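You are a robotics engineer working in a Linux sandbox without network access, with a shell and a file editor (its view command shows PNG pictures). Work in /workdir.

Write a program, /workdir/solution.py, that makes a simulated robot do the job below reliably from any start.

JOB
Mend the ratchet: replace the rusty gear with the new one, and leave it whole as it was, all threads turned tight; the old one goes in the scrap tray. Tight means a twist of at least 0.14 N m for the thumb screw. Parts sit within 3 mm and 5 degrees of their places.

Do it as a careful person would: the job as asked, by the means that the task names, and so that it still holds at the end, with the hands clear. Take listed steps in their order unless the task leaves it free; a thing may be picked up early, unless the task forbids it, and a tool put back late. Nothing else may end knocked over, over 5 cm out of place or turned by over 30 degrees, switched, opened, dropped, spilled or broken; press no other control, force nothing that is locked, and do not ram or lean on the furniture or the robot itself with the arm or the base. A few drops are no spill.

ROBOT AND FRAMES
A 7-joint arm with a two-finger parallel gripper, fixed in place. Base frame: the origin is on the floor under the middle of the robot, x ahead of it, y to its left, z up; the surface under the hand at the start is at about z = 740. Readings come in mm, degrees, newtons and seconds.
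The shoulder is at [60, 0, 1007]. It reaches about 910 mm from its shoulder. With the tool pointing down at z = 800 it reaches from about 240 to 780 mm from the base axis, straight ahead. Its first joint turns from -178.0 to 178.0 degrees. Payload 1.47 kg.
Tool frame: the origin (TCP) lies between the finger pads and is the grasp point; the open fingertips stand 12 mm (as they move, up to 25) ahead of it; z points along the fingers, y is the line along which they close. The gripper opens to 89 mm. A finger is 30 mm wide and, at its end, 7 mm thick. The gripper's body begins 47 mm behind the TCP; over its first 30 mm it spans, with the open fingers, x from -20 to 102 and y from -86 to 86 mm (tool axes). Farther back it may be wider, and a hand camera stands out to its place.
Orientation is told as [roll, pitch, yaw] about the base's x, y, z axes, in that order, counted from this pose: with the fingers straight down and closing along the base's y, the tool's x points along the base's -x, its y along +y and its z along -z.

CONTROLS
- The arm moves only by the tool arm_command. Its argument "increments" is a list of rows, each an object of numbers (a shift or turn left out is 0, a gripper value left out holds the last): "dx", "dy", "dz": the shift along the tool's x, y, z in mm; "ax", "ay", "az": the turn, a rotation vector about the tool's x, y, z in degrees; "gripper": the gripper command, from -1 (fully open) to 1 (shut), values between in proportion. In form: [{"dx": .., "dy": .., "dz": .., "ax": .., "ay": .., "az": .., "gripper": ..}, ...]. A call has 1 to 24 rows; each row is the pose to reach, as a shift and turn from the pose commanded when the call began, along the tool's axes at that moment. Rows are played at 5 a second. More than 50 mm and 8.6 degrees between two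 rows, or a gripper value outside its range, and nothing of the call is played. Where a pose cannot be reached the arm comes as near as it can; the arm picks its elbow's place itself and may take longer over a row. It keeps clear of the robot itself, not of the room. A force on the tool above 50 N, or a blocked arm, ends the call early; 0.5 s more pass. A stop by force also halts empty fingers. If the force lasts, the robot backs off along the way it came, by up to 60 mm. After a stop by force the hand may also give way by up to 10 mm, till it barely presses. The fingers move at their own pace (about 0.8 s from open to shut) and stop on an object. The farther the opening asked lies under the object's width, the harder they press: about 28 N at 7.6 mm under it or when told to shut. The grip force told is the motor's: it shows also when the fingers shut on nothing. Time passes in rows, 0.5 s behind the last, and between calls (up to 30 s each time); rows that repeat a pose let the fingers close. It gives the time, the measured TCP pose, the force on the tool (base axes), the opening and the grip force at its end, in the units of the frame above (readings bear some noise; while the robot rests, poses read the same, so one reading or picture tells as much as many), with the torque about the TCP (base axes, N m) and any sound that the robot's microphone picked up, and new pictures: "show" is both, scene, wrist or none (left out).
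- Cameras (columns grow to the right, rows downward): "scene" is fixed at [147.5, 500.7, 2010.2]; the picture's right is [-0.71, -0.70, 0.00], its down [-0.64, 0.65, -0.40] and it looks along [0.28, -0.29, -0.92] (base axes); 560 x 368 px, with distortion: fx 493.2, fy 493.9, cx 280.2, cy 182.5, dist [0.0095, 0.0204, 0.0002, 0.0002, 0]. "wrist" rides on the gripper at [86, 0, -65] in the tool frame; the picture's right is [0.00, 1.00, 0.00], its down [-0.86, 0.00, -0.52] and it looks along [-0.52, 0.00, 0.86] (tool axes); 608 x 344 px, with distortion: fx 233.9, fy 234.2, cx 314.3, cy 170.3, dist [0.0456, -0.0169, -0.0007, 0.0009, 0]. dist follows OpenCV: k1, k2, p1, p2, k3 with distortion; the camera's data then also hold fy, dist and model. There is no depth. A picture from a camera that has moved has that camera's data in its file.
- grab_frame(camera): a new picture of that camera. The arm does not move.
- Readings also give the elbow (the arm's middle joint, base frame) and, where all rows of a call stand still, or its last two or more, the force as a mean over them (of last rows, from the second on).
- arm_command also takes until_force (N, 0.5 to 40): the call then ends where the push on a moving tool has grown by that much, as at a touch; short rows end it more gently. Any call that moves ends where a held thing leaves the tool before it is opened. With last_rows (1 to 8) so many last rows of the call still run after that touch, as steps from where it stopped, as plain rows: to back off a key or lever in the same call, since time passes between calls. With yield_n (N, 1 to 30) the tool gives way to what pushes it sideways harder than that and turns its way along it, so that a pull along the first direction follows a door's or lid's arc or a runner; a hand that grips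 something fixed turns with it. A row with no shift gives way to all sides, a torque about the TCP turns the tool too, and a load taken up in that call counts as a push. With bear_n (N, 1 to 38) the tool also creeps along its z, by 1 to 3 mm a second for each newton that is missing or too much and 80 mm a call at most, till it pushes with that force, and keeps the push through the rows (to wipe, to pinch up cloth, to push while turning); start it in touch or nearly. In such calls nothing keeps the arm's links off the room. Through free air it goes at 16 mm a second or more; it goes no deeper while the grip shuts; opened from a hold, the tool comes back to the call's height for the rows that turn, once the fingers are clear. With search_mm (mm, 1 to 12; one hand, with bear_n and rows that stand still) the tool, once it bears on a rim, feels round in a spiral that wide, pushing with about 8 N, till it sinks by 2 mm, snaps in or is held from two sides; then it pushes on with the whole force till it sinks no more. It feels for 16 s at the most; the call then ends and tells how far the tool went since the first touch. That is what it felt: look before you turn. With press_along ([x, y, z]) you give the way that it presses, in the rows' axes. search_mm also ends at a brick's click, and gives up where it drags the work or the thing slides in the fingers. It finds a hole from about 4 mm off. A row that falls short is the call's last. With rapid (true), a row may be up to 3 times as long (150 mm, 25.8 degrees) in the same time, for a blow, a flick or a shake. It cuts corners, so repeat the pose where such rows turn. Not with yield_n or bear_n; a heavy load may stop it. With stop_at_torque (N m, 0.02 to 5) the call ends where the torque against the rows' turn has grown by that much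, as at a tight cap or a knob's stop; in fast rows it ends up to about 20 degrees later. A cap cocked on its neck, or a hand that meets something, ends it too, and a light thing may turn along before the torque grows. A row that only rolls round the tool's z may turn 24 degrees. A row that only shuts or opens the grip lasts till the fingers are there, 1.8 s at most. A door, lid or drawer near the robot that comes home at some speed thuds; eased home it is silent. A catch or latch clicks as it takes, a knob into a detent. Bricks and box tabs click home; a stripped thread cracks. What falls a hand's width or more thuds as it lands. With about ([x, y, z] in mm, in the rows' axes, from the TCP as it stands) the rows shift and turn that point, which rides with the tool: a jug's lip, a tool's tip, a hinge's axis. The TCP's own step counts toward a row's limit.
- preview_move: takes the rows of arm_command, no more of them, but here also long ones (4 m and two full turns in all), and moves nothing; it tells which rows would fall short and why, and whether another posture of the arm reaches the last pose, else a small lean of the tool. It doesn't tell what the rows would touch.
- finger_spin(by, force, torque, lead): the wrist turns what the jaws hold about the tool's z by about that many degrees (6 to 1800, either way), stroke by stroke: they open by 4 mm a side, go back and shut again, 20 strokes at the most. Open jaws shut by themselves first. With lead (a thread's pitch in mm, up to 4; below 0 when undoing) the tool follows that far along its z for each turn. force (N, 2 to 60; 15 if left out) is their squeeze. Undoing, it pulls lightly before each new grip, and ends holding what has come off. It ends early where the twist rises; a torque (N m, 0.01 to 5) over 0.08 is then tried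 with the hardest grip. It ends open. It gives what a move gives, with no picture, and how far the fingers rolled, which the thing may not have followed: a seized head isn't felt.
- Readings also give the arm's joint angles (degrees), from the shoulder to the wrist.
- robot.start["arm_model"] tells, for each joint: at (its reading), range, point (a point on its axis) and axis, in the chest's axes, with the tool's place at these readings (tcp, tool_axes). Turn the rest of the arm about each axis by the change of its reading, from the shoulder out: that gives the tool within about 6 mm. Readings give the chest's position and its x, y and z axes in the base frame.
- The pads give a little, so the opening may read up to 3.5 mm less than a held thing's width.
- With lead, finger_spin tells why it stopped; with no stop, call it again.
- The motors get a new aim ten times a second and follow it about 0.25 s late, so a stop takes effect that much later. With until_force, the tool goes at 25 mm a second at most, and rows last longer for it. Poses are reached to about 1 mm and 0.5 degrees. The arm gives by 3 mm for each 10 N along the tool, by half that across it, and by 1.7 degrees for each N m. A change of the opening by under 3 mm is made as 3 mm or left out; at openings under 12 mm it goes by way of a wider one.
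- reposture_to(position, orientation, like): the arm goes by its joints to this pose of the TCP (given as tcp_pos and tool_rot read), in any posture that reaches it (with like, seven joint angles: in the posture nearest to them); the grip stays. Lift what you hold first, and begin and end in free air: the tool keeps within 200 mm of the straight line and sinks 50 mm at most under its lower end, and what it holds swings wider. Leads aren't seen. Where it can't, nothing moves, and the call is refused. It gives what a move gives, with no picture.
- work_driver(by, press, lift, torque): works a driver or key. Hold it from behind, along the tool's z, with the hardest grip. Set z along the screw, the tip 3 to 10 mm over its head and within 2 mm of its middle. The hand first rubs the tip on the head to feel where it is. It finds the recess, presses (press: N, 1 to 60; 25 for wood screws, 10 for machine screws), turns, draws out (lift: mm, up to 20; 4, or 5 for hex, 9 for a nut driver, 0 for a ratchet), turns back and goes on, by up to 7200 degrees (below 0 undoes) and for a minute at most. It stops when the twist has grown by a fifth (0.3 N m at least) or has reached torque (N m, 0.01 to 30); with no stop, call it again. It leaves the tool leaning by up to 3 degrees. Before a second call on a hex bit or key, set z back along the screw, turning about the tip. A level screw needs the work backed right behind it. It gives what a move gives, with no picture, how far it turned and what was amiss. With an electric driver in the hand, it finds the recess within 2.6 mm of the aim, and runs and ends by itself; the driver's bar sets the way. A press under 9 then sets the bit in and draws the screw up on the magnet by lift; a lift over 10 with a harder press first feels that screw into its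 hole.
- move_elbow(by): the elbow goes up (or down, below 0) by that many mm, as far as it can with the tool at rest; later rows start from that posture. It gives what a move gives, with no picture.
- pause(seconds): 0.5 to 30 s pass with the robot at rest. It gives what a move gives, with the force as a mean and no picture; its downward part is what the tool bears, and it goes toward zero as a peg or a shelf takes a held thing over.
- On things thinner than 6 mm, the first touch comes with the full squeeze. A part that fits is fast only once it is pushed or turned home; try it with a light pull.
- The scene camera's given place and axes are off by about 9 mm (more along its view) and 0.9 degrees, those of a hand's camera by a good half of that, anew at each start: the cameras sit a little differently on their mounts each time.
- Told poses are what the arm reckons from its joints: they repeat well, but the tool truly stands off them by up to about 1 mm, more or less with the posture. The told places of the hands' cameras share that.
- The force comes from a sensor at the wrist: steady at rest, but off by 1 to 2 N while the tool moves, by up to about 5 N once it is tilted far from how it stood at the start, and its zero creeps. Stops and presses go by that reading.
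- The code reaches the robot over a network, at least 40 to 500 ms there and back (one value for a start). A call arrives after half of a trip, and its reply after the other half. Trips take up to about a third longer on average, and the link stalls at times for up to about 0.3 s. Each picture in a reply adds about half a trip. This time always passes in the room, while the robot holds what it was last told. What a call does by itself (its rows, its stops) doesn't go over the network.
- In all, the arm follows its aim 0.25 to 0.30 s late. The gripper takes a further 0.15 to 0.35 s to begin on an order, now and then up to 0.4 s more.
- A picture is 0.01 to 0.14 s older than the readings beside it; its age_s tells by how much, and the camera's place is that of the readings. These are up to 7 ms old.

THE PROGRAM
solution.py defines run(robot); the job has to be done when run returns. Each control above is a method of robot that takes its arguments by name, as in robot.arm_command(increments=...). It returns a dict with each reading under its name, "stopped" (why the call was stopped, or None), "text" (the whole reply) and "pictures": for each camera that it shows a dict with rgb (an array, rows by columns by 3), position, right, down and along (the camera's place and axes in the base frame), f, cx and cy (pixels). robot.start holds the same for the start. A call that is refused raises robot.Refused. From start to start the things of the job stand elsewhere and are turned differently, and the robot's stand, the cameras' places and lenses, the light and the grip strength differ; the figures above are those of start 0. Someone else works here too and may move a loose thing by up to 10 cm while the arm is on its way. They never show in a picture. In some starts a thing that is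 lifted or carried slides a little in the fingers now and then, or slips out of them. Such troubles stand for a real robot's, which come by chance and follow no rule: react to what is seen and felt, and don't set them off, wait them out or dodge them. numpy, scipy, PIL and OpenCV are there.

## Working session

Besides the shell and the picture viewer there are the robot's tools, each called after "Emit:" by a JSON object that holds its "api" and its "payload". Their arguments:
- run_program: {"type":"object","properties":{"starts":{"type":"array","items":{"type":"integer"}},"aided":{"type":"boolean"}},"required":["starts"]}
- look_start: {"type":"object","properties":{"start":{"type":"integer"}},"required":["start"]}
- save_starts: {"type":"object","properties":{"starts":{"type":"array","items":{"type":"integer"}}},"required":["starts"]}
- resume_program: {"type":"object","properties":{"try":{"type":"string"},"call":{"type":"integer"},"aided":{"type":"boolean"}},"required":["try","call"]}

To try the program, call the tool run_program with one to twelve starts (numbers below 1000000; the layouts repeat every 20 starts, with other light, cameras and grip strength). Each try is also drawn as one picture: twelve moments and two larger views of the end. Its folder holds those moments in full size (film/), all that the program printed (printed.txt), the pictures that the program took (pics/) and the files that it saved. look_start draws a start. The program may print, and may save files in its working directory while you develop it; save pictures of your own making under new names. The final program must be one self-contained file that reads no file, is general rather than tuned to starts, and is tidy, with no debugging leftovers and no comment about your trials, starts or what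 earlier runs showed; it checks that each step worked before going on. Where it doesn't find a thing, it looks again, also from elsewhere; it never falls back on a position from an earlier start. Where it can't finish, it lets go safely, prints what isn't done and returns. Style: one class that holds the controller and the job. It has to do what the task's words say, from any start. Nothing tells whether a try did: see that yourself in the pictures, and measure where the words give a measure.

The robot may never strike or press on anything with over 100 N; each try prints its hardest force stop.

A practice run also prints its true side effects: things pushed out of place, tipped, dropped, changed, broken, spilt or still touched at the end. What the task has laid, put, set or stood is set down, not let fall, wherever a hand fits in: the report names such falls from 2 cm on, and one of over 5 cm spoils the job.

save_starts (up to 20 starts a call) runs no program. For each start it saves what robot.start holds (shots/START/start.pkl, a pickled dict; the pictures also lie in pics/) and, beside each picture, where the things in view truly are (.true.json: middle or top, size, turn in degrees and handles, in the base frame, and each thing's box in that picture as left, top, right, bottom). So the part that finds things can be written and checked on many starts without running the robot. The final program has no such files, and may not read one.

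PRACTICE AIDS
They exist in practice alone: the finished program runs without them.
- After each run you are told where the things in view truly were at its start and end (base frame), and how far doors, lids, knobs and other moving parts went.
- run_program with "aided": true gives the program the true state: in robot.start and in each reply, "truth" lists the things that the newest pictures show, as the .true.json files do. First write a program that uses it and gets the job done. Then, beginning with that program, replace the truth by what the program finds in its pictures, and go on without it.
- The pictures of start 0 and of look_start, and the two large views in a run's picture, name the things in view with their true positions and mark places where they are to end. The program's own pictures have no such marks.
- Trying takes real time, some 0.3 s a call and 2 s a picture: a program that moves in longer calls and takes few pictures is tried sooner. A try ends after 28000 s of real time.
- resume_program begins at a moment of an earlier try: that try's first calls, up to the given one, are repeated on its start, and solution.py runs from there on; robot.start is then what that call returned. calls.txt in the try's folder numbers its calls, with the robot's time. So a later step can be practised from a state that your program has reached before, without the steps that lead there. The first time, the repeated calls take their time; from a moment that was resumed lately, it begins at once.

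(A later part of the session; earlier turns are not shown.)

```bash
cd /workdir && ls && wc -l p1_head.py p2_ctrl.py p3_job.py dev.py x.py && cat b.sh && cat p1_head.py
```

```text
b.sh
bak_p1.py
bak_p2.py
bak_p3.py
cam.py
cases.pkl
dev.py
ds.py
e1.py
e2.py
e3.py
e4.py
e5.py
f1.py
f2.py
f3.py
f4.py
f5.py
f6.py
f7.py
f8.py
fit.py
g1.py
g2.py
g3.py
lg.sh
lib.py
log.txt
mont.py
mounts.pkl
mounts2.pkl
old_p1.py
old_p2.py
old_p3.py
p1_head.py
p2_ctrl.py
p3_job.py
pics
runs
shots
solution.py
start0
t1.py
t10.py
t11.py
t12.py
t2.py
t3.py
t4.py
t5.py
t6.py
t7.py
t8.py
t9.py
v
x.py
x_drop.py
  555 p1_head.py
  237 p2_ctrl.py
  586 p3_job.py
   78 dev.py
   31 x.py
 1487 total
cat p1_head.py p2_ctrl.py p3_job.py dev.py x.py > solution.py; python3 -c "import solution"; date
"""Mends the ratchet: the rusty gear goes in the scrap tray, the new one takes its place.

Lengths are in mm and angles in degrees. A pose on the bench is (x, y, turn). The ratchet's
own frame has its origin on the gear's axis and its x along the handle.
"""
from itertools import chain, product
from types import SimpleNamespace

import cv2
import numpy as np
from scipy.optimize import least_squares
from scipy.spatial.transform import Rotation

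# The hand.
FULL_OPENING = 88.8
TIP_REACH = ((0, 21, 29, 40, 60, 88.8), (24.4, 25.2, 25.1, 24.2, 21.1, 12.4))  # by opening
FINGERS_DOWN = np.diag([-1.0, 1.0, -1.0])
HAND = np.diag([1.0, -1.0, -1.0])  # the hand's axes in the tool's: x toward the camera, z up
SHOULDER, ARM_LENGTH, WRIST_OUT, WRIST_UP = np.array([60.0, 0, 1007]), 635.0, 76.0, 247.0
MOUNT_SPREAD = np.array([8, 8, 12, 1, 1, 1.0])  # how far the hand camera may sit off its place

# The parts. Heights count from the bench, or from the part's foot where it can be moved.
BENCH_Z = 740.0
BODY_TOP, POCKET_FLOOR = 38.0, 19.0
SCREW_PLACES = (52.0, -42.0)
SCREW_LENGTH, SCREW_HEAD, SCREW_SEAT, PITCH = 40.0, 21.0, 31.0, 1.0
PLATE, BOSS_TOP, BOSS = 5.0, 14.6, 39.0
WHEEL_TOP, GEAR_TOP, DRIVE = 18.0, 55.0, 19.0
HOLDER_AT, HOLDER_TOP, HOLDER_HOLES = (195.0, -115.0), 20.0, (30.0, -30.0)
TRAY_FLOOR = 4.0
THREAD, THREAD_START = 12.0, 37.0  # a screw's thread length; its foot's height as the thread takes
TIGHT = 0.22  # N m; the job asks for 0.14 at least
MOST_LEAN = 62.0  # of the tool near the bench, with the camera on top
CLEAR = 80.0  # a carried part's foot passes over everything at this height

# Places in the ratchet's frame: for pictures from high up, and for putting things down.
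LOOKOUTS = ((-20, -60), (-170, -70), (150, -130), (300, -130))
FAR_LOOKOUTS = ((-320, -150), (-80, -230), (460, -120), (100, 20))
PARKING = ((190, -210), (340, -210), (50, -220))

# Rough colours, for the sketches that the parts are searched by.
BENCH, WOOD, DARK_WOOD = (118, 90, 68), (158, 122, 74), (100, 76, 46)
RED, DARK_RED, BRASS, DARK_BRASS = (175, 55, 52), (115, 32, 30), (205, 170, 70), (105, 70, 15)
STEEL, DARK_STEEL, BLACKENED = (205, 203, 200), (85, 70, 55), (84, 82, 86)
RUST, DARK_RUST, HOLE = (125, 75, 55), (65, 40, 30), (30, 22, 15)
GROUNDS = {TRAY_FLOOR: RED, POCKET_FLOOR: STEEL, THREAD_START: BLACKENED}  # round a foot so high


# ---------------------------------------------------------------- geometry

def wrap(angle, period=360.0):
    return (angle + period / 2) % period - period / 2


def turned(angle):
    c, s = np.cos(np.radians(angle)), np.sin(np.radians(angle))
    return np.array([[c, -s], [s, c]])


def placed(pose, points):
    """Where points given in a part's own frame lie on the bench."""
    return np.asarray(points, float) @ turned(pose[2]).T + pose[:2]


def within(pose, points):
    """Points on the bench, in a part's own frame."""
    return (np.asarray(points, float) - pose[:2]) @ turned(pose[2])


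def at_height(points, z):
    points = np.asarray(points, float)
    return np.concatenate([points, np.full(points.shape[:-1] + (1,), z)], -1)


def bearing(vector):
    return np.degrees(np.arctan2(vector[1], vector[0]))


def leaning(tilt, toward):
    """The rotation vector that tilts the upright toward a bearing."""
    return np.r_[turned(toward) @ (0, tilt), 0]


def tool_axes(yaw, lean=(0, 0, 0)):
    """The tool pointing down at this yaw, then leant by a rotation vector in the base's axes."""
    return rotation(lean) @ rotation((0, 0, yaw)) @ FINGERS_DOWN


def yaw_and_lean(axes):
    yaw = bearing(-axes[:, 0])
    return yaw, Rotation.from_matrix(axes @ tool_axes(yaw).T).as_rotvec(degrees=True)


def rotation(vector):
    return Rotation.from_rotvec(vector, degrees=True).as_matrix()


def tip_reach(opening):
    return float(np.interp(opening, *TIP_REACH))


def hand_points(width, opening):
    """Points on the hand's underside in the tool's axes, for fingers that shut down to a width."""
    tip, gap = tip_reach(width), opening / 2
    finger = [(width / 2 + 2, tip), (gap, tip), (gap + 7, tip), (gap + 13, 5), (gap + 26, -22)]
    return np.array([(x, side * y, z) for x in (-15, -7, 0, 7, 15) for y, z in finger for side in (-1, 1)]
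                    + [(x, y, -47) for x in (-20, 20) for y in np.linspace(-86, 86, 12)]
                    + [(x, y, -47) for x in (45, 75, 102) for y in (-25, -8, 8, 25)])


def overreach(place):
    """How much too far off a point is for the tool pointing down; below 0 if within reach."""
    out = np.hypot(*(place - SHOULDER)[:2]) - WRIST_OUT
    return np.hypot(out, place[2] + WRIST_UP - SHOULDER[2]) - ARM_LENGTH


def reachable(place):
    """The point, drawn in toward the robot as far as the tool needs to get there pointing down."""
    place = np.array(place, float)
    while overreach(place) > 0:
        place[:2] *= 0.995
    return place


def disc(x, y, radius, count=24):
    a = np.arange(count) * 2 * np.pi / count
    return np.c_[x + radius * np.cos(a), y + radius * np.sin(a)]


def box(x0, x1, y0, y1):
    return np.array([[x0, y0], [x1, y0], [x1, y1], [x0, y1]], float)


def hull(*shapes):
    points = np.vstack(shapes)
    return points[cv2.convexHull(points.astype(np.float32), returnPoints=False).ravel()]


def inside(shape, points, margin):
    """Which points lie within a margin round a convex, anticlockwise outline."""
    sides = np.roll(shape, -1, axis=0) - shape
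    normals = np.c_[sides[:, 1], -sides[:, 0]] / np.linalg.norm(sides, axis=1, keepdims=True)
    return (points[..., :2] @ normals.T < (shape * normals).sum(1) + margin).all(-1)


def rim(shape, height, count, contrast=0):
    """Edge points along an anticlockwise outline.

    Each is a row of x, y, height, outward normal, contrast and rise. The contrast is 1 where the
    inside is the brighter, -1 where it is the darker, else 0. The rise is 1 on an upright edge.
    """
    ring = np.vstack([shape, shape[:1]])
    sides = np.diff(ring, axis=0)
    lengths = np.linalg.norm(sides, axis=1)
    ends = np.r_[0, np.cumsum(lengths)]
    along = (np.arange(count) + 0.5) / count * ends[-1]
    side = np.searchsorted(ends, along) - 1
    way = sides[side] / lengths[side, None]
    points = ring[side] + way * (along - ends[side])[:, None]
    return np.c_[points, np.full(count, height), way[:, 1], -way[:, 0], [[contrast, 0]] * count]


def facing(edges, least):
    """The part of a rim that faces along x, where the hand camera is."""
    return edges[edges[:, 3] > least]


def placed_rim(edges, pose, foot):
    return np.c_[placed(pose, edges[:, :2]), edges[:, 2] + foot,
                 edges[:, 3:5] @ turned(pose[2]).T, edges[:, 5:]]


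def raised(sketch, by):
    return [(shape, low + by, high + by, side, top) for shape, low, high, side, top in sketch]


def corners(sketch):
    return np.vstack([at_height(shape, z) for shape, *heights, _, _ in sketch for z in heights])


def outline(sketch, eye):
    """The edges of a sketch that show from an eye in its own frame."""
    rows = []
    for shape, low, high, *_ in sketch:
        rows += [rim(shape, z, int(cv2.arcLength(np.float32(shape), True) / 3)) for z in {low, high}]
        ahead, aside = -within((*eye[:2], bearing(eye)), shape).T
        for corner in shape[np.argsort(np.arctan2(aside, ahead))[[0, -1]]]:
            rows += [[*corner, z, *corner / np.linalg.norm(corner), 0, 1] for z in np.arange(low + 1, high, 2)]
    edges = np.vstack(rows)
    rays = (eye - edges[:, :3]) / np.linalg.norm(eye - edges[:, :3], axis=1, keepdims=True)
    points = edges[:, None, :3] + np.geomspace(1.5, 50, 10)[:, None] * rays[:, None]
    hidden = [inside(shape, points, -0.6) & (low < points[..., 2]) & (points[..., 2] < high)
              for shape, low, high, *_ in sketch]
    return edges[~np.any(hidden, axis=(0, 2))]


def stances(tilts, step, turns):
    """Ways to lie: the axes for each tilt, toward bearings all round, at each turn."""
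    return [rotation(leaning(tilt, toward)) @ rotation((0, 0, turn)) for tilt in tilts
            for toward in range(0, 360, step if tilt % 180 else 360) for turn in turns]


# ---------------------------------------------------------------- models of the parts
# A sketch is a list of prisms (outline, bottom, top, side colour, top colour), drawn in order.

PLATE_SHAPE = hull(disc(-42, 0, 11.1, 72), disc(0, 0, 32.9, 72), disc(52, 0, 15.6, 72))

COVER_SKETCH = [(PLATE_SHAPE, 0, PLATE, HOLE, BLACKENED),
                (disc(0, 0, BOSS / 2), PLATE, BOSS_TOP, HOLE, BLACKENED),
                (disc(0, 0, 14.8), BOSS_TOP, BOSS_TOP, DARK_STEEL, DARK_STEEL)]
HEAD_SKETCH = ([(box(-75, 110, -50, 50), 0, 12, DARK_WOOD, WOOD),
                (PLATE_SHAPE, 12, BODY_TOP, DARK_WOOD, DARK_WOOD)]
               + raised(COVER_SKETCH, BODY_TOP)
               + [(box(-9.5, 9.5, -9.5, 9.5), 53, 73, DARK_RUST, RUST)]
               + [(disc(x, 0, 10), 59, 71, DARK_BRASS, BRASS) for x in SCREW_PLACES])
RATCHET_SKETCH = ([(box(-75, 415, -50, 50), 0, 12, DARK_WOOD, WOOD),
                   (box(65, 280, -11, 11), 25, 25, BLACKENED, BLACKENED),
                   (box(65, 280, -5, 5), 32, 32, STEEL, STEEL),
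                   (box(280, 398, -13, 13), 26, 30, DARK_RED, RED)] + HEAD_SKETCH[1:])
HOLDER_SKETCH = ([(box(-50, 50, -16, 16), 0, HOLDER_TOP, DARK_WOOD, WOOD),
                  (disc(0, 0, 3.5), HOLDER_TOP, HOLDER_TOP, STEEL, STEEL)]
                 + [(disc(x, 0, 3.8), HOLDER_TOP, HOLDER_TOP, HOLE, HOLE) for x in HOLDER_HOLES])
GEAR_SKETCH = [(disc(0, 0, 21.6), 0, WHEEL_TOP, DARK_STEEL, STEEL),
               (disc(0, 0, 13.5), WHEEL_TOP, 34, DARK_STEEL, STEEL),
               (box(-9.5, 9.5, -9.5, 9.5), 34, 53, DARK_STEEL, DARK_STEEL),
               (box(-8, 8, -8, 8), GEAR_TOP, GEAR_TOP, STEEL, STEEL)]
OLD_GEAR_SKETCH = [prism[:3] + (DARK_RUST, RUST) for prism in GEAR_SKETCH]
SCREW_SKETCH = [(disc(0, 0, 2.9), 0, THREAD, DARK_BRASS, DARK_BRASS),
                (disc(0, 0, 6.05), THREAD, 28, DARK_BRASS, DARK_BRASS),
                (disc(0, 0, 10.2), 28, SCREW_LENGTH, DARK_BRASS, BRASS)]
TRAY_SKETCH = [(box(-70, 70, -55, 55), 0, 25, DARK_RED, DARK_RED),
               (box(-60, 60, -45, 45), 12, 12, RED, RED)]

# What the hand has to keep off, as outlines and heights. The leaflet leans away behind the ratchet.
RATCHET_BLOCKS = ([(box(-75, 415, -50, 50), 12), (PLATE_SHAPE, BODY_TOP), (box(60, 400, -12, 12), 37),
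                   (box(-12, 12, -46, 46), 30), (box(-67, -50, -11, 11), 30), (box(325, 355, -28, 28), 30)]
                  + [(box(-150, 450, 105 + 0.7 * z, 300), z + 20) for z in range(0, 240, 20)])
HOLDER_BLOCKS = [(box(-50, 50, -16, 16), HOLDER_TOP)]
TRAY_BLOCKS = ([(box(-70, 70, y - 3, y + 3), 25) for y in (-52, 52)]
               + [(box(x - 3, x + 3, -55, 55), 25) for x in (-67, 67)])

HOLDER_EDGES = np.vstack([rim(box(-49.8, 49.8, -15.9, 15.9), HOLDER_TOP, 80, 1)]
                         + [rim(disc(x, 0, 3.85), HOLDER_TOP, 12, -1) for x in HOLDER_HOLES])
COVER_EDGES = np.vstack([rim(PLATE_SHAPE, PLATE, 110), rim(disc(0, 0, 19.45, 72), BOSS_TOP, 30),
                         rim(disc(0, 0, 14.8, 72), BOSS_TOP, 30)])
HEAD_EDGES = np.vstack([placed_rim(COVER_EDGES, (0, 0, 0), BODY_TOP)]
                       + [rim(disc(x, 0, 9.6, 60), SCREW_SEAT + SCREW_LENGTH, 30)
                          for x in SCREW_PLACES])
LOOSE_COVER_EDGES = np.vstack([COVER_EDGES] + [rim(disc(x, 0, 3.75), PLATE, 16) for x in SCREW_PLACES])
BODY_EDGES = np.vstack([rim(PLATE_SHAPE, BODY_TOP, 110, 1), rim(disc(0, 0, 22.75, 72), BODY_TOP, 40)]
                       + [rim(disc(x, 0, 3.4), BODY_TOP, 14, -1) for x in SCREW_PLACES])
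GEAR_EDGES = np.vstack([rim(disc(0, 0, 21.5, 72), WHEEL_TOP, 60, 1),
                        rim(box(-7.55, 7.55, -7.55, 7.55), GEAR_TOP, 40, 1)])
OLD_GEAR_EDGES = rim(disc(0, 0, 21.5, 72), WHEEL_TOP, 60)
SCREW_EDGES = rim(disc(0, 0, 9.6, 60), SCREW_LENGTH, 40)
HELD_SCREW_EDGES = np.vstack([SCREW_EDGES, facing(rim(disc(0, 0, 10.1, 60), 28.2, 40), 0.45),
                              facing(rim(disc(0, 0, 6.1, 60), 12, 30), 0.1),
                              facing(rim(disc(0, 0, 2.7, 60), 0, 24), 0.1)])
HELD_GEAR_EDGES = np.vstack([facing(rim(disc(0, 0, 21.3, 72), z, 60), 0.3) for z in (0, WHEEL_TOP)]
                            + [rim(box(-7.55, 7.55, -7.55, 7.55), GEAR_TOP, 40)])

# For each loose part: its models, the share of its edges that has to show, the turn after which
# it looks the same, the width at which it is gripped, and the tool's height over its foot then.
# For when it has fallen: the ways it may lie, the heights and widths at which it can be gripped
# from the side, and the tilt from which it rights itself.
SCREW = dict(sketch=SCREW_SKETCH, edges=SCREW_EDGES, held_edges=HELD_SCREW_EDGES,
             share=0.6, period=1, width=21.0, hold=50.0,
             stances=stances((0, 35, 75, 110, 180), 15, [0]), sides=[(34, 21.0)], breadth=21, slack=0)
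COVER = dict(sketch=COVER_SKETCH, edges=LOOSE_COVER_EDGES, held_edges=LOOSE_COVER_EDGES,
             share=0.6, period=360, width=40.0, hold=30.5,
             stances=stances((0, 20), 60, range(0, 360, 10)), sides=[])
NEW_GEAR = dict(sketch=GEAR_SKETCH, edges=GEAR_EDGES, held_edges=HELD_GEAR_EDGES,
                share=0.6, period=90, width=19.0, hold=61.0,
                stances=stances((0, 30, 65, 108), 15, (0, 45)), sides=[(9, 44.0), (48, 22.0)], breadth=44, slack=28)
OLD_GEAR = dict(NEW_GEAR, sketch=OLD_GEAR_SKETCH, edges=OLD_GEAR_EDGES, held_edges=None, share=0.3)


def loose_part(name, model, **more):
    """A part and where it was last known: its foot's pose and height, and its lean.

    It is astray when it has been lost or doesn't stand upright.
    """
    return SimpleNamespace(name=name, pose=None, foot=0.0, lean=np.zeros(3), astray=False, **model, **more)


# ---------------------------------------------------------------- pictures

def make_view(picture):
    """A picture with its camera's told place; `free` marks the pixels that show the bench."""
    left, _, right = np.linalg.svd(np.array([picture[k] for k in ("right", "down", "along")]).T)
    rgb = np.ascontiguousarray(picture["rgb"], np.uint8)
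    view = SimpleNamespace(
        rgb=rgb, smooth=cv2.GaussianBlur(rgb.astype(np.float32), (0, 0), 0.7),
        free=np.ones(rgb.shape[:2], np.uint8),
        told_place=np.array(picture["position"], float), told_axes=left @ right,
        focal=np.array([picture["f"], picture.get("fy", picture["f"])]),
        centre=np.array([picture["cx"], picture["cy"]]),
        lens=np.array(picture.get("dist", np.zeros(5)), float))
    return mounted(view, np.zeros(6))


def mounted(view, mount):
    """Corrects the view's camera by a shift and a turn in its own axes."""
    view.place = view.told_place + view.told_axes @ mount[:3]
    view.axes = view.told_axes @ rotation(mount[3:])
    return view


def seen_from(view, place, axes):
    """The view with its camera given in another frame."""
    return SimpleNamespace(**{**vars(view), "place": (view.place - place) @ axes,
                              "axes": axes.T @ view.axes})


def hide(view, points):
    """Marks the pixels that a thing with these corners covers."""
    cv2.fillConvexPoly(view.free, np.round(hull(project(view, points))).astype(np.int32), 0)


def hide_fingers(view, tcp, axes, opening):
    """Marks the pixels that the hand's own fingers cover."""
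    near, tip = opening / 2 - 1.5, tip_reach(opening) + 1.5
    finger = ((near, tip), (near + 11, tip), (near, -25), (near + 30, -25))
    for side in (-1, 1):
        hide(view, tcp + np.array([(x, side * y, z) for x in (-17, 17) for y, z in finger]) @ axes.T)
    view.free[int(project(view, tcp + axes @ (17, 0, -22))[1]):] = 0
    return view


def hide_white(view, size):
    """Marks wide white areas, such as the arm and the leaflet, as not showing the bench."""
    lab = cv2.cvtColor(view.smooth.astype(np.uint8), cv2.COLOR_RGB2LAB).astype(float)
    white = (np.hypot(lab[..., 1] - 128, lab[..., 2] - 128) < 0.09 * lab[..., 0]) & (lab[..., 0] > 110)
    white = cv2.morphologyEx(white.astype(np.uint8), cv2.MORPH_OPEN, np.ones((size, size), np.uint8))
    view.free[cv2.dilate(white, np.ones((5, 5), np.uint8)) > 0] = 0
    return view


def project(view, points):
    """Pixels of points in the base frame; far outside the picture for those out of view."""
    local = (np.asarray(points, float) - view.place) @ view.axes
    depth = np.maximum(local[..., 2], 1.0)
    x, y = local[..., 0] / depth, local[..., 1] / depth
    square = x * x + y * y
    k1, k2, p1, p2, k3 = view.lens
    r = np.minimum(square, 2.6)
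    gain = 1 + r * (k1 + r * (k2 + r * k3))
    bent = np.stack([x * gain + 2 * p1 * x * y + p2 * (square + 2 * x * x),
                     y * gain + 2 * p2 * x * y + p1 * (square + 2 * y * y)], -1)
    return np.where(local[..., 2:] > 1, np.clip(bent, -9, 9), 9) * view.focal + view.centre


def sample(image, pixels, how=cv2.INTER_LINEAR):
    pixels = pixels.astype(np.float32)
    return cv2.remap(image, pixels[..., 0], pixels[..., 1], how)


def plan_grid(pose, low, high, grain):
    """Points on the bench that fill a rectangle in a pose's frame."""
    steps = (np.arange(a, b, grain) + grain / 2 for a, b in zip(low, high))
    return placed(pose, np.stack(np.meshgrid(*steps), -1))


def plan_view(view, pose, low, high, grain, z):
    """The picture laid flat on the level z over such a rectangle, and what of it is seen."""
    pixels = project(view, at_height(plan_grid(pose, low, high, grain), z))
    return sample(view.rgb, pixels), sample(view.free, pixels, cv2.INTER_NEAREST) > 0


def shades(rgb):
    """Lightness and two colour channels, weighed so that shadows count for less."""
    return cv2.cvtColor(rgb, cv2.COLOR_RGB2LAB).astype(np.float32) * np.float32([0.4, 1, 1])


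def draw_sketch(sketch, eye, level, grain, ground):
    """The sketch as seen from an eye in its own frame, laid flat on a level, and its corner."""
    def flat(shape, height):
        return eye[:2] + (shape - eye[:2]) * (eye[2] - level) / (eye[2] - height)

    faces, margin = [], 4 + 3 * grain
    for shape, low, high, side, top in sketch:
        faces += [(hull(flat(shape, low), flat(shape, high)), side), (flat(shape, high), top)]
    points = np.vstack([face for face, _ in faces])
    corner = points.min(0) - margin
    size = np.ceil((points.max(0) + margin - corner) / grain).astype(int)
    image = np.full((size[1] * 3, size[0] * 3, 3), ground, np.uint8)
    for face, colour in faces:
        cv2.fillPoly(image, [np.round((face - corner) / grain * 3 - 0.5).astype(np.int32)], colour)
    image = cv2.resize(image, tuple(size), interpolation=cv2.INTER_AREA)
    return cv2.GaussianBlur(image, (0, 0), 0.8), corner


def match(view, sketch, foot, centre, half, grain, turns, ground=BENCH):
    """The best likeness to the sketch within `half` of a place, and the pose that has it."""
    level = np.median([prism[2] for prism in sketch])
    best = (-1.0, np.r_[centre[:2], 0.0])
    for turn in turns:
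        frame = np.r_[centre[:2], turn]
        eye = np.r_[within(frame, view.place[:2]), view.place[2] - foot]
        drawing, corner = draw_sketch(sketch, eye, level, grain, ground)
        far = corner + np.array(drawing.shape[1::-1]) * grain
        image, seen = plan_view(view, frame, corner - half, far + half, grain, foot + level)
        if seen.sum() < drawing.size / 8:
            continue
        image[~seen] = np.median(image[seen], axis=0)
        scores = cv2.matchTemplate(shades(image), shades(drawing), cv2.TM_CCOEFF_NORMED)
        _, score, _, where = cv2.minMaxLoc(scores)
        if score > best[0]:
            best = (score, np.r_[placed(frame, np.array(where) * grain - half), turn])
    return best


def search(view, sketch, foot, centre, half, grain, turns, tile):
    """Matches tile by tile over a wide square; gives (likeness, pose) pairs, the best first."""
    steps = np.arange(-half + tile, half + tile, 2 * tile)
    tiles = [centre[:2] + np.array([x, y]) for x in steps for y in steps]
    found = [match(view, sketch, foot, at, 1.15 * tile, grain, turns) for at in tiles]
    return sorted(found, key=lambda pair: -pair[0])


def project_edges(view, edges):
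    """The pixels of edge points, and the direction in which each edge runs there."""
    pixels = project(view, edges[:, :3])
    tangents = np.where(edges[:, 6:], (0, 0, 1), np.c_[-edges[:, 4], edges[:, 3], edges[:, 6]])
    along = project(view, edges[:, :3] + 0.3 * tangents) - pixels
    return pixels, along / (np.linalg.norm(along, axis=1, keepdims=True) + 1e-9)


def find_edges(view, edges, reach):
    """For each model point the nearby edge in the picture: pixel, normal, in view, found."""
    points, normals, contrast = edges[:, :3], at_height(edges[:, 3:5], 0), edges[:, 5]
    pixels, along = project_edges(view, edges)
    across = np.c_[-along[:, 1], along[:, 0]]
    across *= np.sign(((project(view, points + 0.3 * normals) - pixels) * across).sum(1))[:, None]
    steps = np.arange(-reach - 1, reach + 1.01, 0.5)
    lines = pixels[:, None] + steps[:, None] * across[:, None]
    visible = sample(view.free, lines, cv2.INTER_NEAREST).all(1)
    profile = sum(sample(view.smooth, lines + k * along[:, None], cv2.INTER_CUBIC)
                  for k in (-1, 0, 1)) / 3
    change = profile[:, 2:] - profile[:, :-2]
    strength = np.linalg.norm(change, axis=2)
    steps = steps[1:-1]
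    peak = np.zeros(strength.shape, bool)
    peak[:, 1:-1] = (strength[:, 1:-1] >= strength[:, 2:]) & (strength[:, 1:-1] >= strength[:, :-2])
    peak &= contrast[:, None] * change.sum(2) <= 0
    merit = strength * peak * np.exp(-0.5 * (steps / reach) ** 2)
    best = np.clip(merit.argmax(1), 1, len(steps) - 2)
    before, top, after = (strength[np.arange(len(best)), best + k] for k in (-1, 0, 1))
    fine = np.clip(0.25 * (before - after) / np.minimum(before - 2 * top + after, -1e-6), -0.5, 0.5)
    found = visible & (merit.max(1) > 4)
    return pixels + (steps[best] + fine)[:, None] * across, across, visible, found


def agreement(view, edges):
    """The share of the model's visible points that have an edge within a pixel."""
    pixels, across, visible, found = find_edges(view, edges, 2)
    gaps = ((project(view, edges[:, :3]) - pixels) * across).sum(1)[found]
    return (np.abs(gaps) < 1).sum() / max(visible.sum(), len(visible) / 3)


def fit_edges(scene, guess, spread, reaches=(5, 3, 2)):
    """Adjusts unknowns till the models lie on the pictures' edges.

    scene(unknowns) gives (view, edges) pairs. Returns the unknowns and each pair's agreement.
    """
    unknowns, stiffness = np.array(guess, float), 1 / np.maximum(spread, 1e-3) ** 2
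    for reach in reaches:
        marks = [find_edges(view, edges, reach) for view, edges in scene(unknowns)]

        def gaps(x):
            return [((project(view, edges[:, :3]) - pixels) * across).sum(1)[found]
                    for (view, edges), (pixels, across, _, found) in zip(scene(x), marks)]

        gap = np.concatenate(gaps(unknowns))
        slopes = np.array([np.concatenate(gaps(unknowns + nudge)) - gap
                           for nudge in 0.01 * np.eye(len(guess))]) / 0.01
        step = np.zeros(len(guess))
        for tolerance in np.geomspace(reach, reach / 4, 8):
            weighed = slopes / (1 + ((gap + step @ slopes) / tolerance) ** 2)
            step = -np.linalg.solve(weighed @ slopes.T + np.diag(stiffness),
                                    weighed @ gap + stiffness * (unknowns - guess))
        unknowns = unknowns + step
    return unknowns, [agreement(view, edges) for view, edges in scene(unknowns)]


def fit_pose(views, edges, foot, guess):
    """The pose of one part that stands on a known level, and how well its edges agree."""
    pose, shares = fit_edges(lambda x: [(view, placed_rim(edges, x, foot)) for view in views],
                             guess, np.full(3, 8.0), (5, 4, 3, 2))
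    return pose, float(np.mean(shares))



def changes(before, after, frame, level):
    """Places where two rounds of pictures from the same poses differ."""
    low, high, grain, near = np.array([-330, -330]), (470, 180), 2, np.ones((3, 3), np.uint8)
    grid, total, weight = plan_grid(frame, low, high, grain), 0, 1e-20
    for pair in zip(before, after):
        images, masks = zip(*(plan_view(view, frame, low, high, grain, level) for view in pair))
        seen = cv2.erode(np.uint8(masks[0] & masks[1]), near, iterations=3) > 0
        old, new = (np.sqrt(cv2.GaussianBlur(np.float32(image), (0, 0), 1)) for image in images)
        new *= np.median(old[seen], axis=0) / np.median(new[seen], axis=0)
        beyond = np.maximum(np.maximum(new - cv2.dilate(old, near), cv2.erode(old, near) - new), 0)
        trust = seen / (((grid - pair[1].place[:2]) ** 2).sum(2) + 100 ** 2) ** 3
        total, weight = total + trust * np.linalg.norm(beyond, axis=2), weight + trust
    difference, places = cv2.GaussianBlur(np.minimum(total / weight, 2), (0, 0), 4), []
    while difference.max() > 0.35 and len(places) < 25:
        places.append(grid.reshape(-1, 2)[difference.argmax()])
        difference[np.linalg.norm(grid - places[-1], axis=2) < 45] = 0
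    return places


def edge_maps(view):
    """How clear an edge each pixel has, for eight directions, as one tall picture."""
    right, down = (cv2.Sobel(np.sqrt(view.smooth), -1, *way) / 8 for way in ((1, 0), (0, 1)))
    slopes = [np.linalg.norm(down * np.cos(a) - right * np.sin(a), axis=2) for a in np.arange(8) * np.pi / 8]
    maps = [np.clip((slopes[k] - slopes[k - 4]) / 0.15, 0, 1) * view.free for k in range(8)]
    return cv2.GaussianBlur(np.float32(np.vstack(maps)), (0, 0), 1)


def likely_poses(views, part, centre):
    """The best foot and axes for each of a part's stances near a point of the bench, best first."""
    steps, up = np.arange(-40, 41, 2.5), np.array([0, 0, 15.0])
    places = centre + np.stack(np.meshgrid(steps, steps, np.arange(0, 41, 4)), -1).reshape(-1, 3)
    points = corners(part.sketch)
    feet = [-np.r_[axes[:2] @ points.mean(0), (points @ axes[2]).min()] for axes in part.stances]
    scores = np.zeros((len(feet), len(places)), np.float32)
    for view in views:
        maps, pixels = edge_maps(view), project(view, places + up)
        slopes = [project(view, places + up + way) - pixels for way in np.eye(3)]
        columns, rows = np.float32(slopes + [pixels]).T
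        for score, foot, axes in zip(scores, feet, part.stances):
            local = seen_from(view, centre + foot, axes)
            edges = outline(part.sketch, local.place)
            layer = np.round(bearing(project_edges(local, edges)[1].T) / 22.5) % 8
            offsets = np.float32(at_height(edges[:, :3] @ axes.T + foot - up, 1)).T
            score += cv2.remap(maps, columns @ offsets, rows @ offsets + np.float32(layer * len(view.rgb)),
                               cv2.INTER_NEAREST).mean(1)
    return [(places[scores[k].argmax()] + feet[k], part.stances[k]) for k in np.argsort(-scores.max(1))]


def fit_free_pose(views, sketch, foot, axes):
    """How well a sketch that may lie any way fits the pictures, and its foot and axes then."""
    middle = corners(sketch).mean(0)

    def moved(x):
        now = axes @ rotation(x[3:])
        return foot + x[:3] + (axes - now) @ middle, now

    for reaches in ((5, 4), (4, 3), (3, 2)):
        outlines = [outline(sketch, (view.place - foot) @ axes) for view in views]
        step, shares = fit_edges(lambda x: zip((seen_from(view, *moved(x)) for view in views), outlines),
                                 np.zeros(6), np.repeat([5.0, 10.0], 3), reaches)
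        foot, axes = moved(step)
    return np.mean(shares), foot, axes
```

```bash
cd /workdir && cat p2_ctrl.py
```

```text
# ---------------------------------------------------------------- the robot and its job

class RatchetMender:
    def __init__(self, robot):
        self.robot = robot
        self.mount = np.zeros(6)
        self.bench = BENCH_Z
        self.ratchet = self.holder = self.tray = self.first_views = None
        self.screws = [loose_part(f"the {end} thumb screw", SCREW, seat=seat, hole=hole)
                       for end, seat, hole in zip(("inner", "outer"), SCREW_PLACES, HOLDER_HOLES)]
        self.cover = loose_part("the cover", COVER)
        self.old_gear = loose_part("the rusty gear", OLD_GEAR)
        self.new_gear = loose_part("the new gear", NEW_GEAR)
        self.parts = self.screws + [self.cover, self.old_gear, self.new_gear]
        self.part, self.width = None, 0.0  # what the hand holds, and at which opening
        self.held = self.seen = np.zeros(6)  # its foot and tilt in the hand: as reckoned, as pictured
        self.read(robot.start)
        view = make_view(robot.start["pictures"]["wrist"])
        self.eye_place = (view.told_place - self.tcp) @ self.axes
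        self.eye_axes = self.axes.T @ view.told_axes

    # ------------------------------------------------------------ moving

    def read(self, reply):
        """Takes in a reply. The aim, the pose last commanded, is only known through readings."""
        self.now = reply
        self.tcp = self.aim = np.array(reply["tcp_pos"], float)
        self.axes = self.aim_axes = self.goal_axes = (
            Rotation.from_euler("xyz", reply["tool_rot"], degrees=True).as_matrix() @ FINGERS_DOWN)
        self.opening = reply["gripper_width"]
        return reply

    @property
    def yaw(self):
        return yaw_and_lean(self.goal_axes)[0]

    @property
    def height(self):
        return self.tcp[2] - self.bench

    def wrist_after(self, swing, place):
        """The last joint's angle after a swing in yaw and a move to a place."""
        return self.now["joint angles"][6] - swing + wrap(bearing(place) - bearing(self.tcp))

    def move(self, place, axes=None, opening=None, step=35, rest=0, **stops):
        """Moves in a straight line, turning the way the wrist allows. True if stopped on the way."""
        start, axes = self.aim, self.goal_axes if axes is None else axes
        (yaw0, lean0), (yaw, lean) = yaw_and_lean(self.aim_axes), yaw_and_lean(axes)
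        swing = wrap(yaw - yaw0)
        if abs(swing) > 10:
            swing = min((swing - 360, swing, swing + 360), key=lambda s: abs(self.wrist_after(s, place)))
        count = int(max(np.linalg.norm(place - start) / step,
                        np.hypot(swing, np.linalg.norm(lean - lean0)) / 8)) + 1
        poses = [(start + f * (place - start), tool_axes(yaw0 + f * swing, lean0 + f * (lean - lean0)))
                 for f in np.r_[np.arange(1, count + 1) / count, np.ones(rest)]]
        stopped = any(self.play(poses[first:first + 20], opening, **stops)
                      for first in range(0, len(poses), 20))
        if not stopped or np.linalg.norm(axes - self.axes) < 0.05:
            self.goal_axes = axes
        return stopped

    def row(self, place, axes):
        """A pose as the controller takes it."""
        shift = self.aim_axes.T @ (place - self.aim)
        turn = Rotation.from_matrix(self.aim_axes.T @ axes).as_rotvec(degrees=True)
        return dict(zip(("dx", "dy", "dz", "ax", "ay", "az"), map(float, np.r_[shift, turn])))

    def in_reach(self, *poses):
        return "would fall short" not in self.robot.preview_move(increments=[self.row(*p) for p in poses])

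    def play(self, poses, opening=None, **stops):
        """Sends poses as one call. True if it was stopped; raises if the arm fell short."""
        rows = [self.row(*pose) for pose in poses]
        if opening is not None:
            rows[0]["gripper"] = float(np.clip(1 - 2 * opening / FULL_OPENING, -1, 1))
        reply = self.read(self.robot.arm_command(increments=rows, **stops))
        if reply["stopped"] or "bear_n" in stops:
            return bool(reply["stopped"])
        place, axes = poses[-1]
        turn_left = Rotation.from_matrix(axes @ self.axes.T).as_rotvec(degrees=True)
        if np.linalg.norm(place - self.tcp) > 6 or np.linalg.norm(turn_left) > 3:
            raise RuntimeError("the arm can't reach a pose that the job needs")
        self.aim, self.aim_axes = (place + self.tcp) / 2, rotation(turn_left / 2) @ self.axes
        self.goal_axes = axes
        return False

    def settle(self, place, axes=None, **options):
        """Moves, then corrects till the readings agree with the goal. True if stopped on the way."""
        axes = self.goal_axes if axes is None else axes
        for _ in range(4):
            if self.move(place, axes, rest=1, **options):
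                return True
            askew = np.degrees(Rotation.from_matrix(axes @ self.axes.T).magnitude())
            if np.linalg.norm(self.tcp[:2] - place[:2]) < 0.4 and askew < 0.35:
                break
        return False

    def grip(self, opening):
        """Moves only the fingers, and waits for them."""
        axes = self.goal_axes
        self.play([(self.aim, self.aim_axes)], opening)
        self.goal_axes = axes

    def over(self, place, height):
        """The point at a height above the bench, over a place."""
        return np.r_[place[:2], self.bench + height]

    def rise(self, height, **options):
        """Goes straight up, if the tool is lower than this above the bench."""
        return self.height < height - 2 and self.move(reachable(self.over(self.aim, height)), **options)

    def travel(self, place, height, yaw, opening=None):
        """Goes to a point, staying above everything on the bench on the way."""
        clear = max(height, 115)
        self.rise(min(clear, 180))
        self.move(reachable(self.over(place, clear)), tool_axes(yaw), opening, rest=int(clear == height))
        if height < clear:
            self.move(self.over(place, height), rest=1)

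    def along(self, quarter=1):
        """The yaw that puts the camera on the handle's side (1), behind (2) or on the head's (3)."""
        return self.ratchet[2] + 90 + 90 * quarter

    # ------------------------------------------------------------ looking

    def picture(self):
        return self.robot.grab_frame(camera="wrist")["pictures"]["wrist"]

    def look(self):
        """A picture from the hand. Its camera's place also tells where the tool has come to rest."""
        view = mounted(make_view(self.picture()), self.mount)
        self.axes = view.told_axes @ self.eye_axes.T
        self.tcp = view.told_place - self.axes @ self.eye_place
        return hide_fingers(view, self.tcp, self.axes, self.opening)

    def look_at(self, place, height, yaw, back=0.0):
        """A picture from over a place, with the fingers `back` mm past it so the camera is nearer."""
        self.travel(reachable(self.over(place[:2] + turned(yaw) @ (back, 0), height)), height, yaw,
                    FULL_OPENING)
        return self.look()

    def stand_over(self, direction, yaw):
        """Takes up the elbow-up posture, high over the near side of the bench."""
        place = self.over(turned(direction) @ (430, 0), 310)
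        self.rise(260)
        like = [direction, -10, 0, 115, 0, 75, wrap(180 - yaw + direction)]
        try:
            self.read(self.robot.reposture_to(position=list(place), orientation=[0, 0, wrap(yaw)],
                                              like=like))
        except self.robot.Refused:
            self.move(place, tool_axes(yaw))
        self.grip(FULL_OPENING)

    def ratchet_in(self, views):
        """The ratchet's rough pose in the clearest of some pictures, or None."""
        found = []
        for view in views:
            hide_white(view, 15)
            rough = search(view, RATCHET_SKETCH, self.bench, np.array([400.0, 0]), 750, 6,
                           np.arange(0, 360, 5), 250)
            found += [match(view, RATCHET_SKETCH, self.bench, pose, 24, 3, pose[2] + np.arange(-4, 5))
                      for _, pose in rough[:5]]
        score, pose = max(found, key=lambda pair: pair[0])
        return pose if score > 0.5 else None

    def find_ratchet(self):
        pictures = self.robot.start["pictures"]
        self.ratchet = self.ratchet_in([make_view(pictures["scene"]), hide_fingers(
            make_view(pictures["wrist"]), self.tcp, self.axes, self.opening)])
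        for direction in (0, -40, 40, -80, 80):
            if self.ratchet is None:
                self.stand_over(direction, direction + 15)
                scene = make_view(self.robot.grab_frame(camera="scene")["pictures"]["scene"])
                self.ratchet = self.ratchet_in([scene, self.look()])
        if self.ratchet is None:
            raise RuntimeError("the ratchet is nowhere in sight")
        self.stand_over(bearing(placed(self.ratchet, (60, 0))), self.along())
        view = self.look_at(placed(self.ratchet, (190, -70)), 290, self.along())
        score, self.ratchet = match(view, HEAD_SKETCH, self.bench, self.ratchet, 60, 2,
                                    self.ratchet[2] + np.arange(-6, 7, 2))
        sure, self.holder = match(view, HOLDER_SKETCH, self.bench, placed(self.ratchet, HOLDER_AT),
                                  70, 2, self.ratchet[2] + np.arange(-8, 9, 2))
        self.say('find', score, sure, self.ratchet, self.holder)
        if min(score, sure) < 0.4:
            raise RuntimeError("the ratchet's head and the screw holder can't be made out")

    def measure(self):
        """Finds the holder, the ratchet and the hand camera's true mount from views all round."""
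        holder_views, head_views = [], []
        for quarter, shift, height in ((1, (-20, 25), 100), (2, (45, -20), 100), (3, (20, 25), 100)):
            holder_views.append(self.look_at(placed(self.holder, shift), height, self.along(quarter)))
        for quarter, shift, height in ((3, (45, -25), 135), (2, (-10, -15), 120), (1, (-25, -25), 135)):
            head_views.append(self.look_at(placed(self.ratchet, shift), height, self.along(quarter)))
        parts = ((holder_views, HOLDER_SKETCH, HOLDER_EDGES, slice(0, 3)),
                 (head_views, HEAD_SKETCH, HEAD_EDGES, slice(3, 6)))
        guess = np.r_[self.holder, self.ratchet, self.mount]
        spread = np.r_[np.full(6, 20.0), MOUNT_SPREAD]
        marks = []
        for views, sketch, edges, part in parts:
            for view in views:
                score, pose = match(view, sketch, self.bench, guess[part], 36, 1.2,
                                    guess[part][2] + np.arange(-8, 9, 2))
                self.say('  match', score, pose)
                if score > 0.4:
                    points = placed_rim(edges[::10], pose, self.bench)[:, :3]
                    marks.append((view, edges[::10], part, project(view, points)))

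        def misfit(x):
            return np.concatenate([(x - guess) / spread] + [
                (project(mounted(view, x[6:]), placed_rim(edges, x[part], self.bench)[:, :3])
                 - pixels).ravel() / 10 for view, edges, part, pixels in marks])

        def scene(x):
            return [(mounted(view, x[6:]), placed_rim(edges, x[part], self.bench))
                    for views, _, edges, part in parts for view in views]

        rough = least_squares(misfit, guess, loss="soft_l1").x
        x, shares = fit_edges(scene, rough, spread, (10, 7, 5, 3, 2))
        self.say('measure', rough, x, np.array(shares))
        if np.median(shares) < 0.6:
            raise RuntimeError("the views of the ratchet don't agree")
        self.holder, self.ratchet, self.mount = x[:3], x[3:6], x[6:]
        self.feel_bench()
        x, _ = fit_edges(scene, np.r_[x[:6], self.mount], spread)
        self.holder, self.ratchet, self.mount = x[:3], x[3:6], x[6:]
        self.say('measured', x, self.bench)

    def feel_bench(self):
        """Touches the holder's top. Views from above can't tell its height from the camera's."""
        place, level = placed(self.holder, (30, 0)), HOLDER_TOP + tip_reach(0)
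        self.travel(place, level + 22, self.along(), opening=0)
        if not self.move(self.over(place, level - 20), step=2.5, until_force=3):
            raise RuntimeError("the holder isn't where it was seen")
        higher = self.tcp[2] - level - self.bench
        self.bench += higher
        self.move(self.over(place, level + 20))
        self.mount[:3] += higher * self.look().told_axes[2]
```

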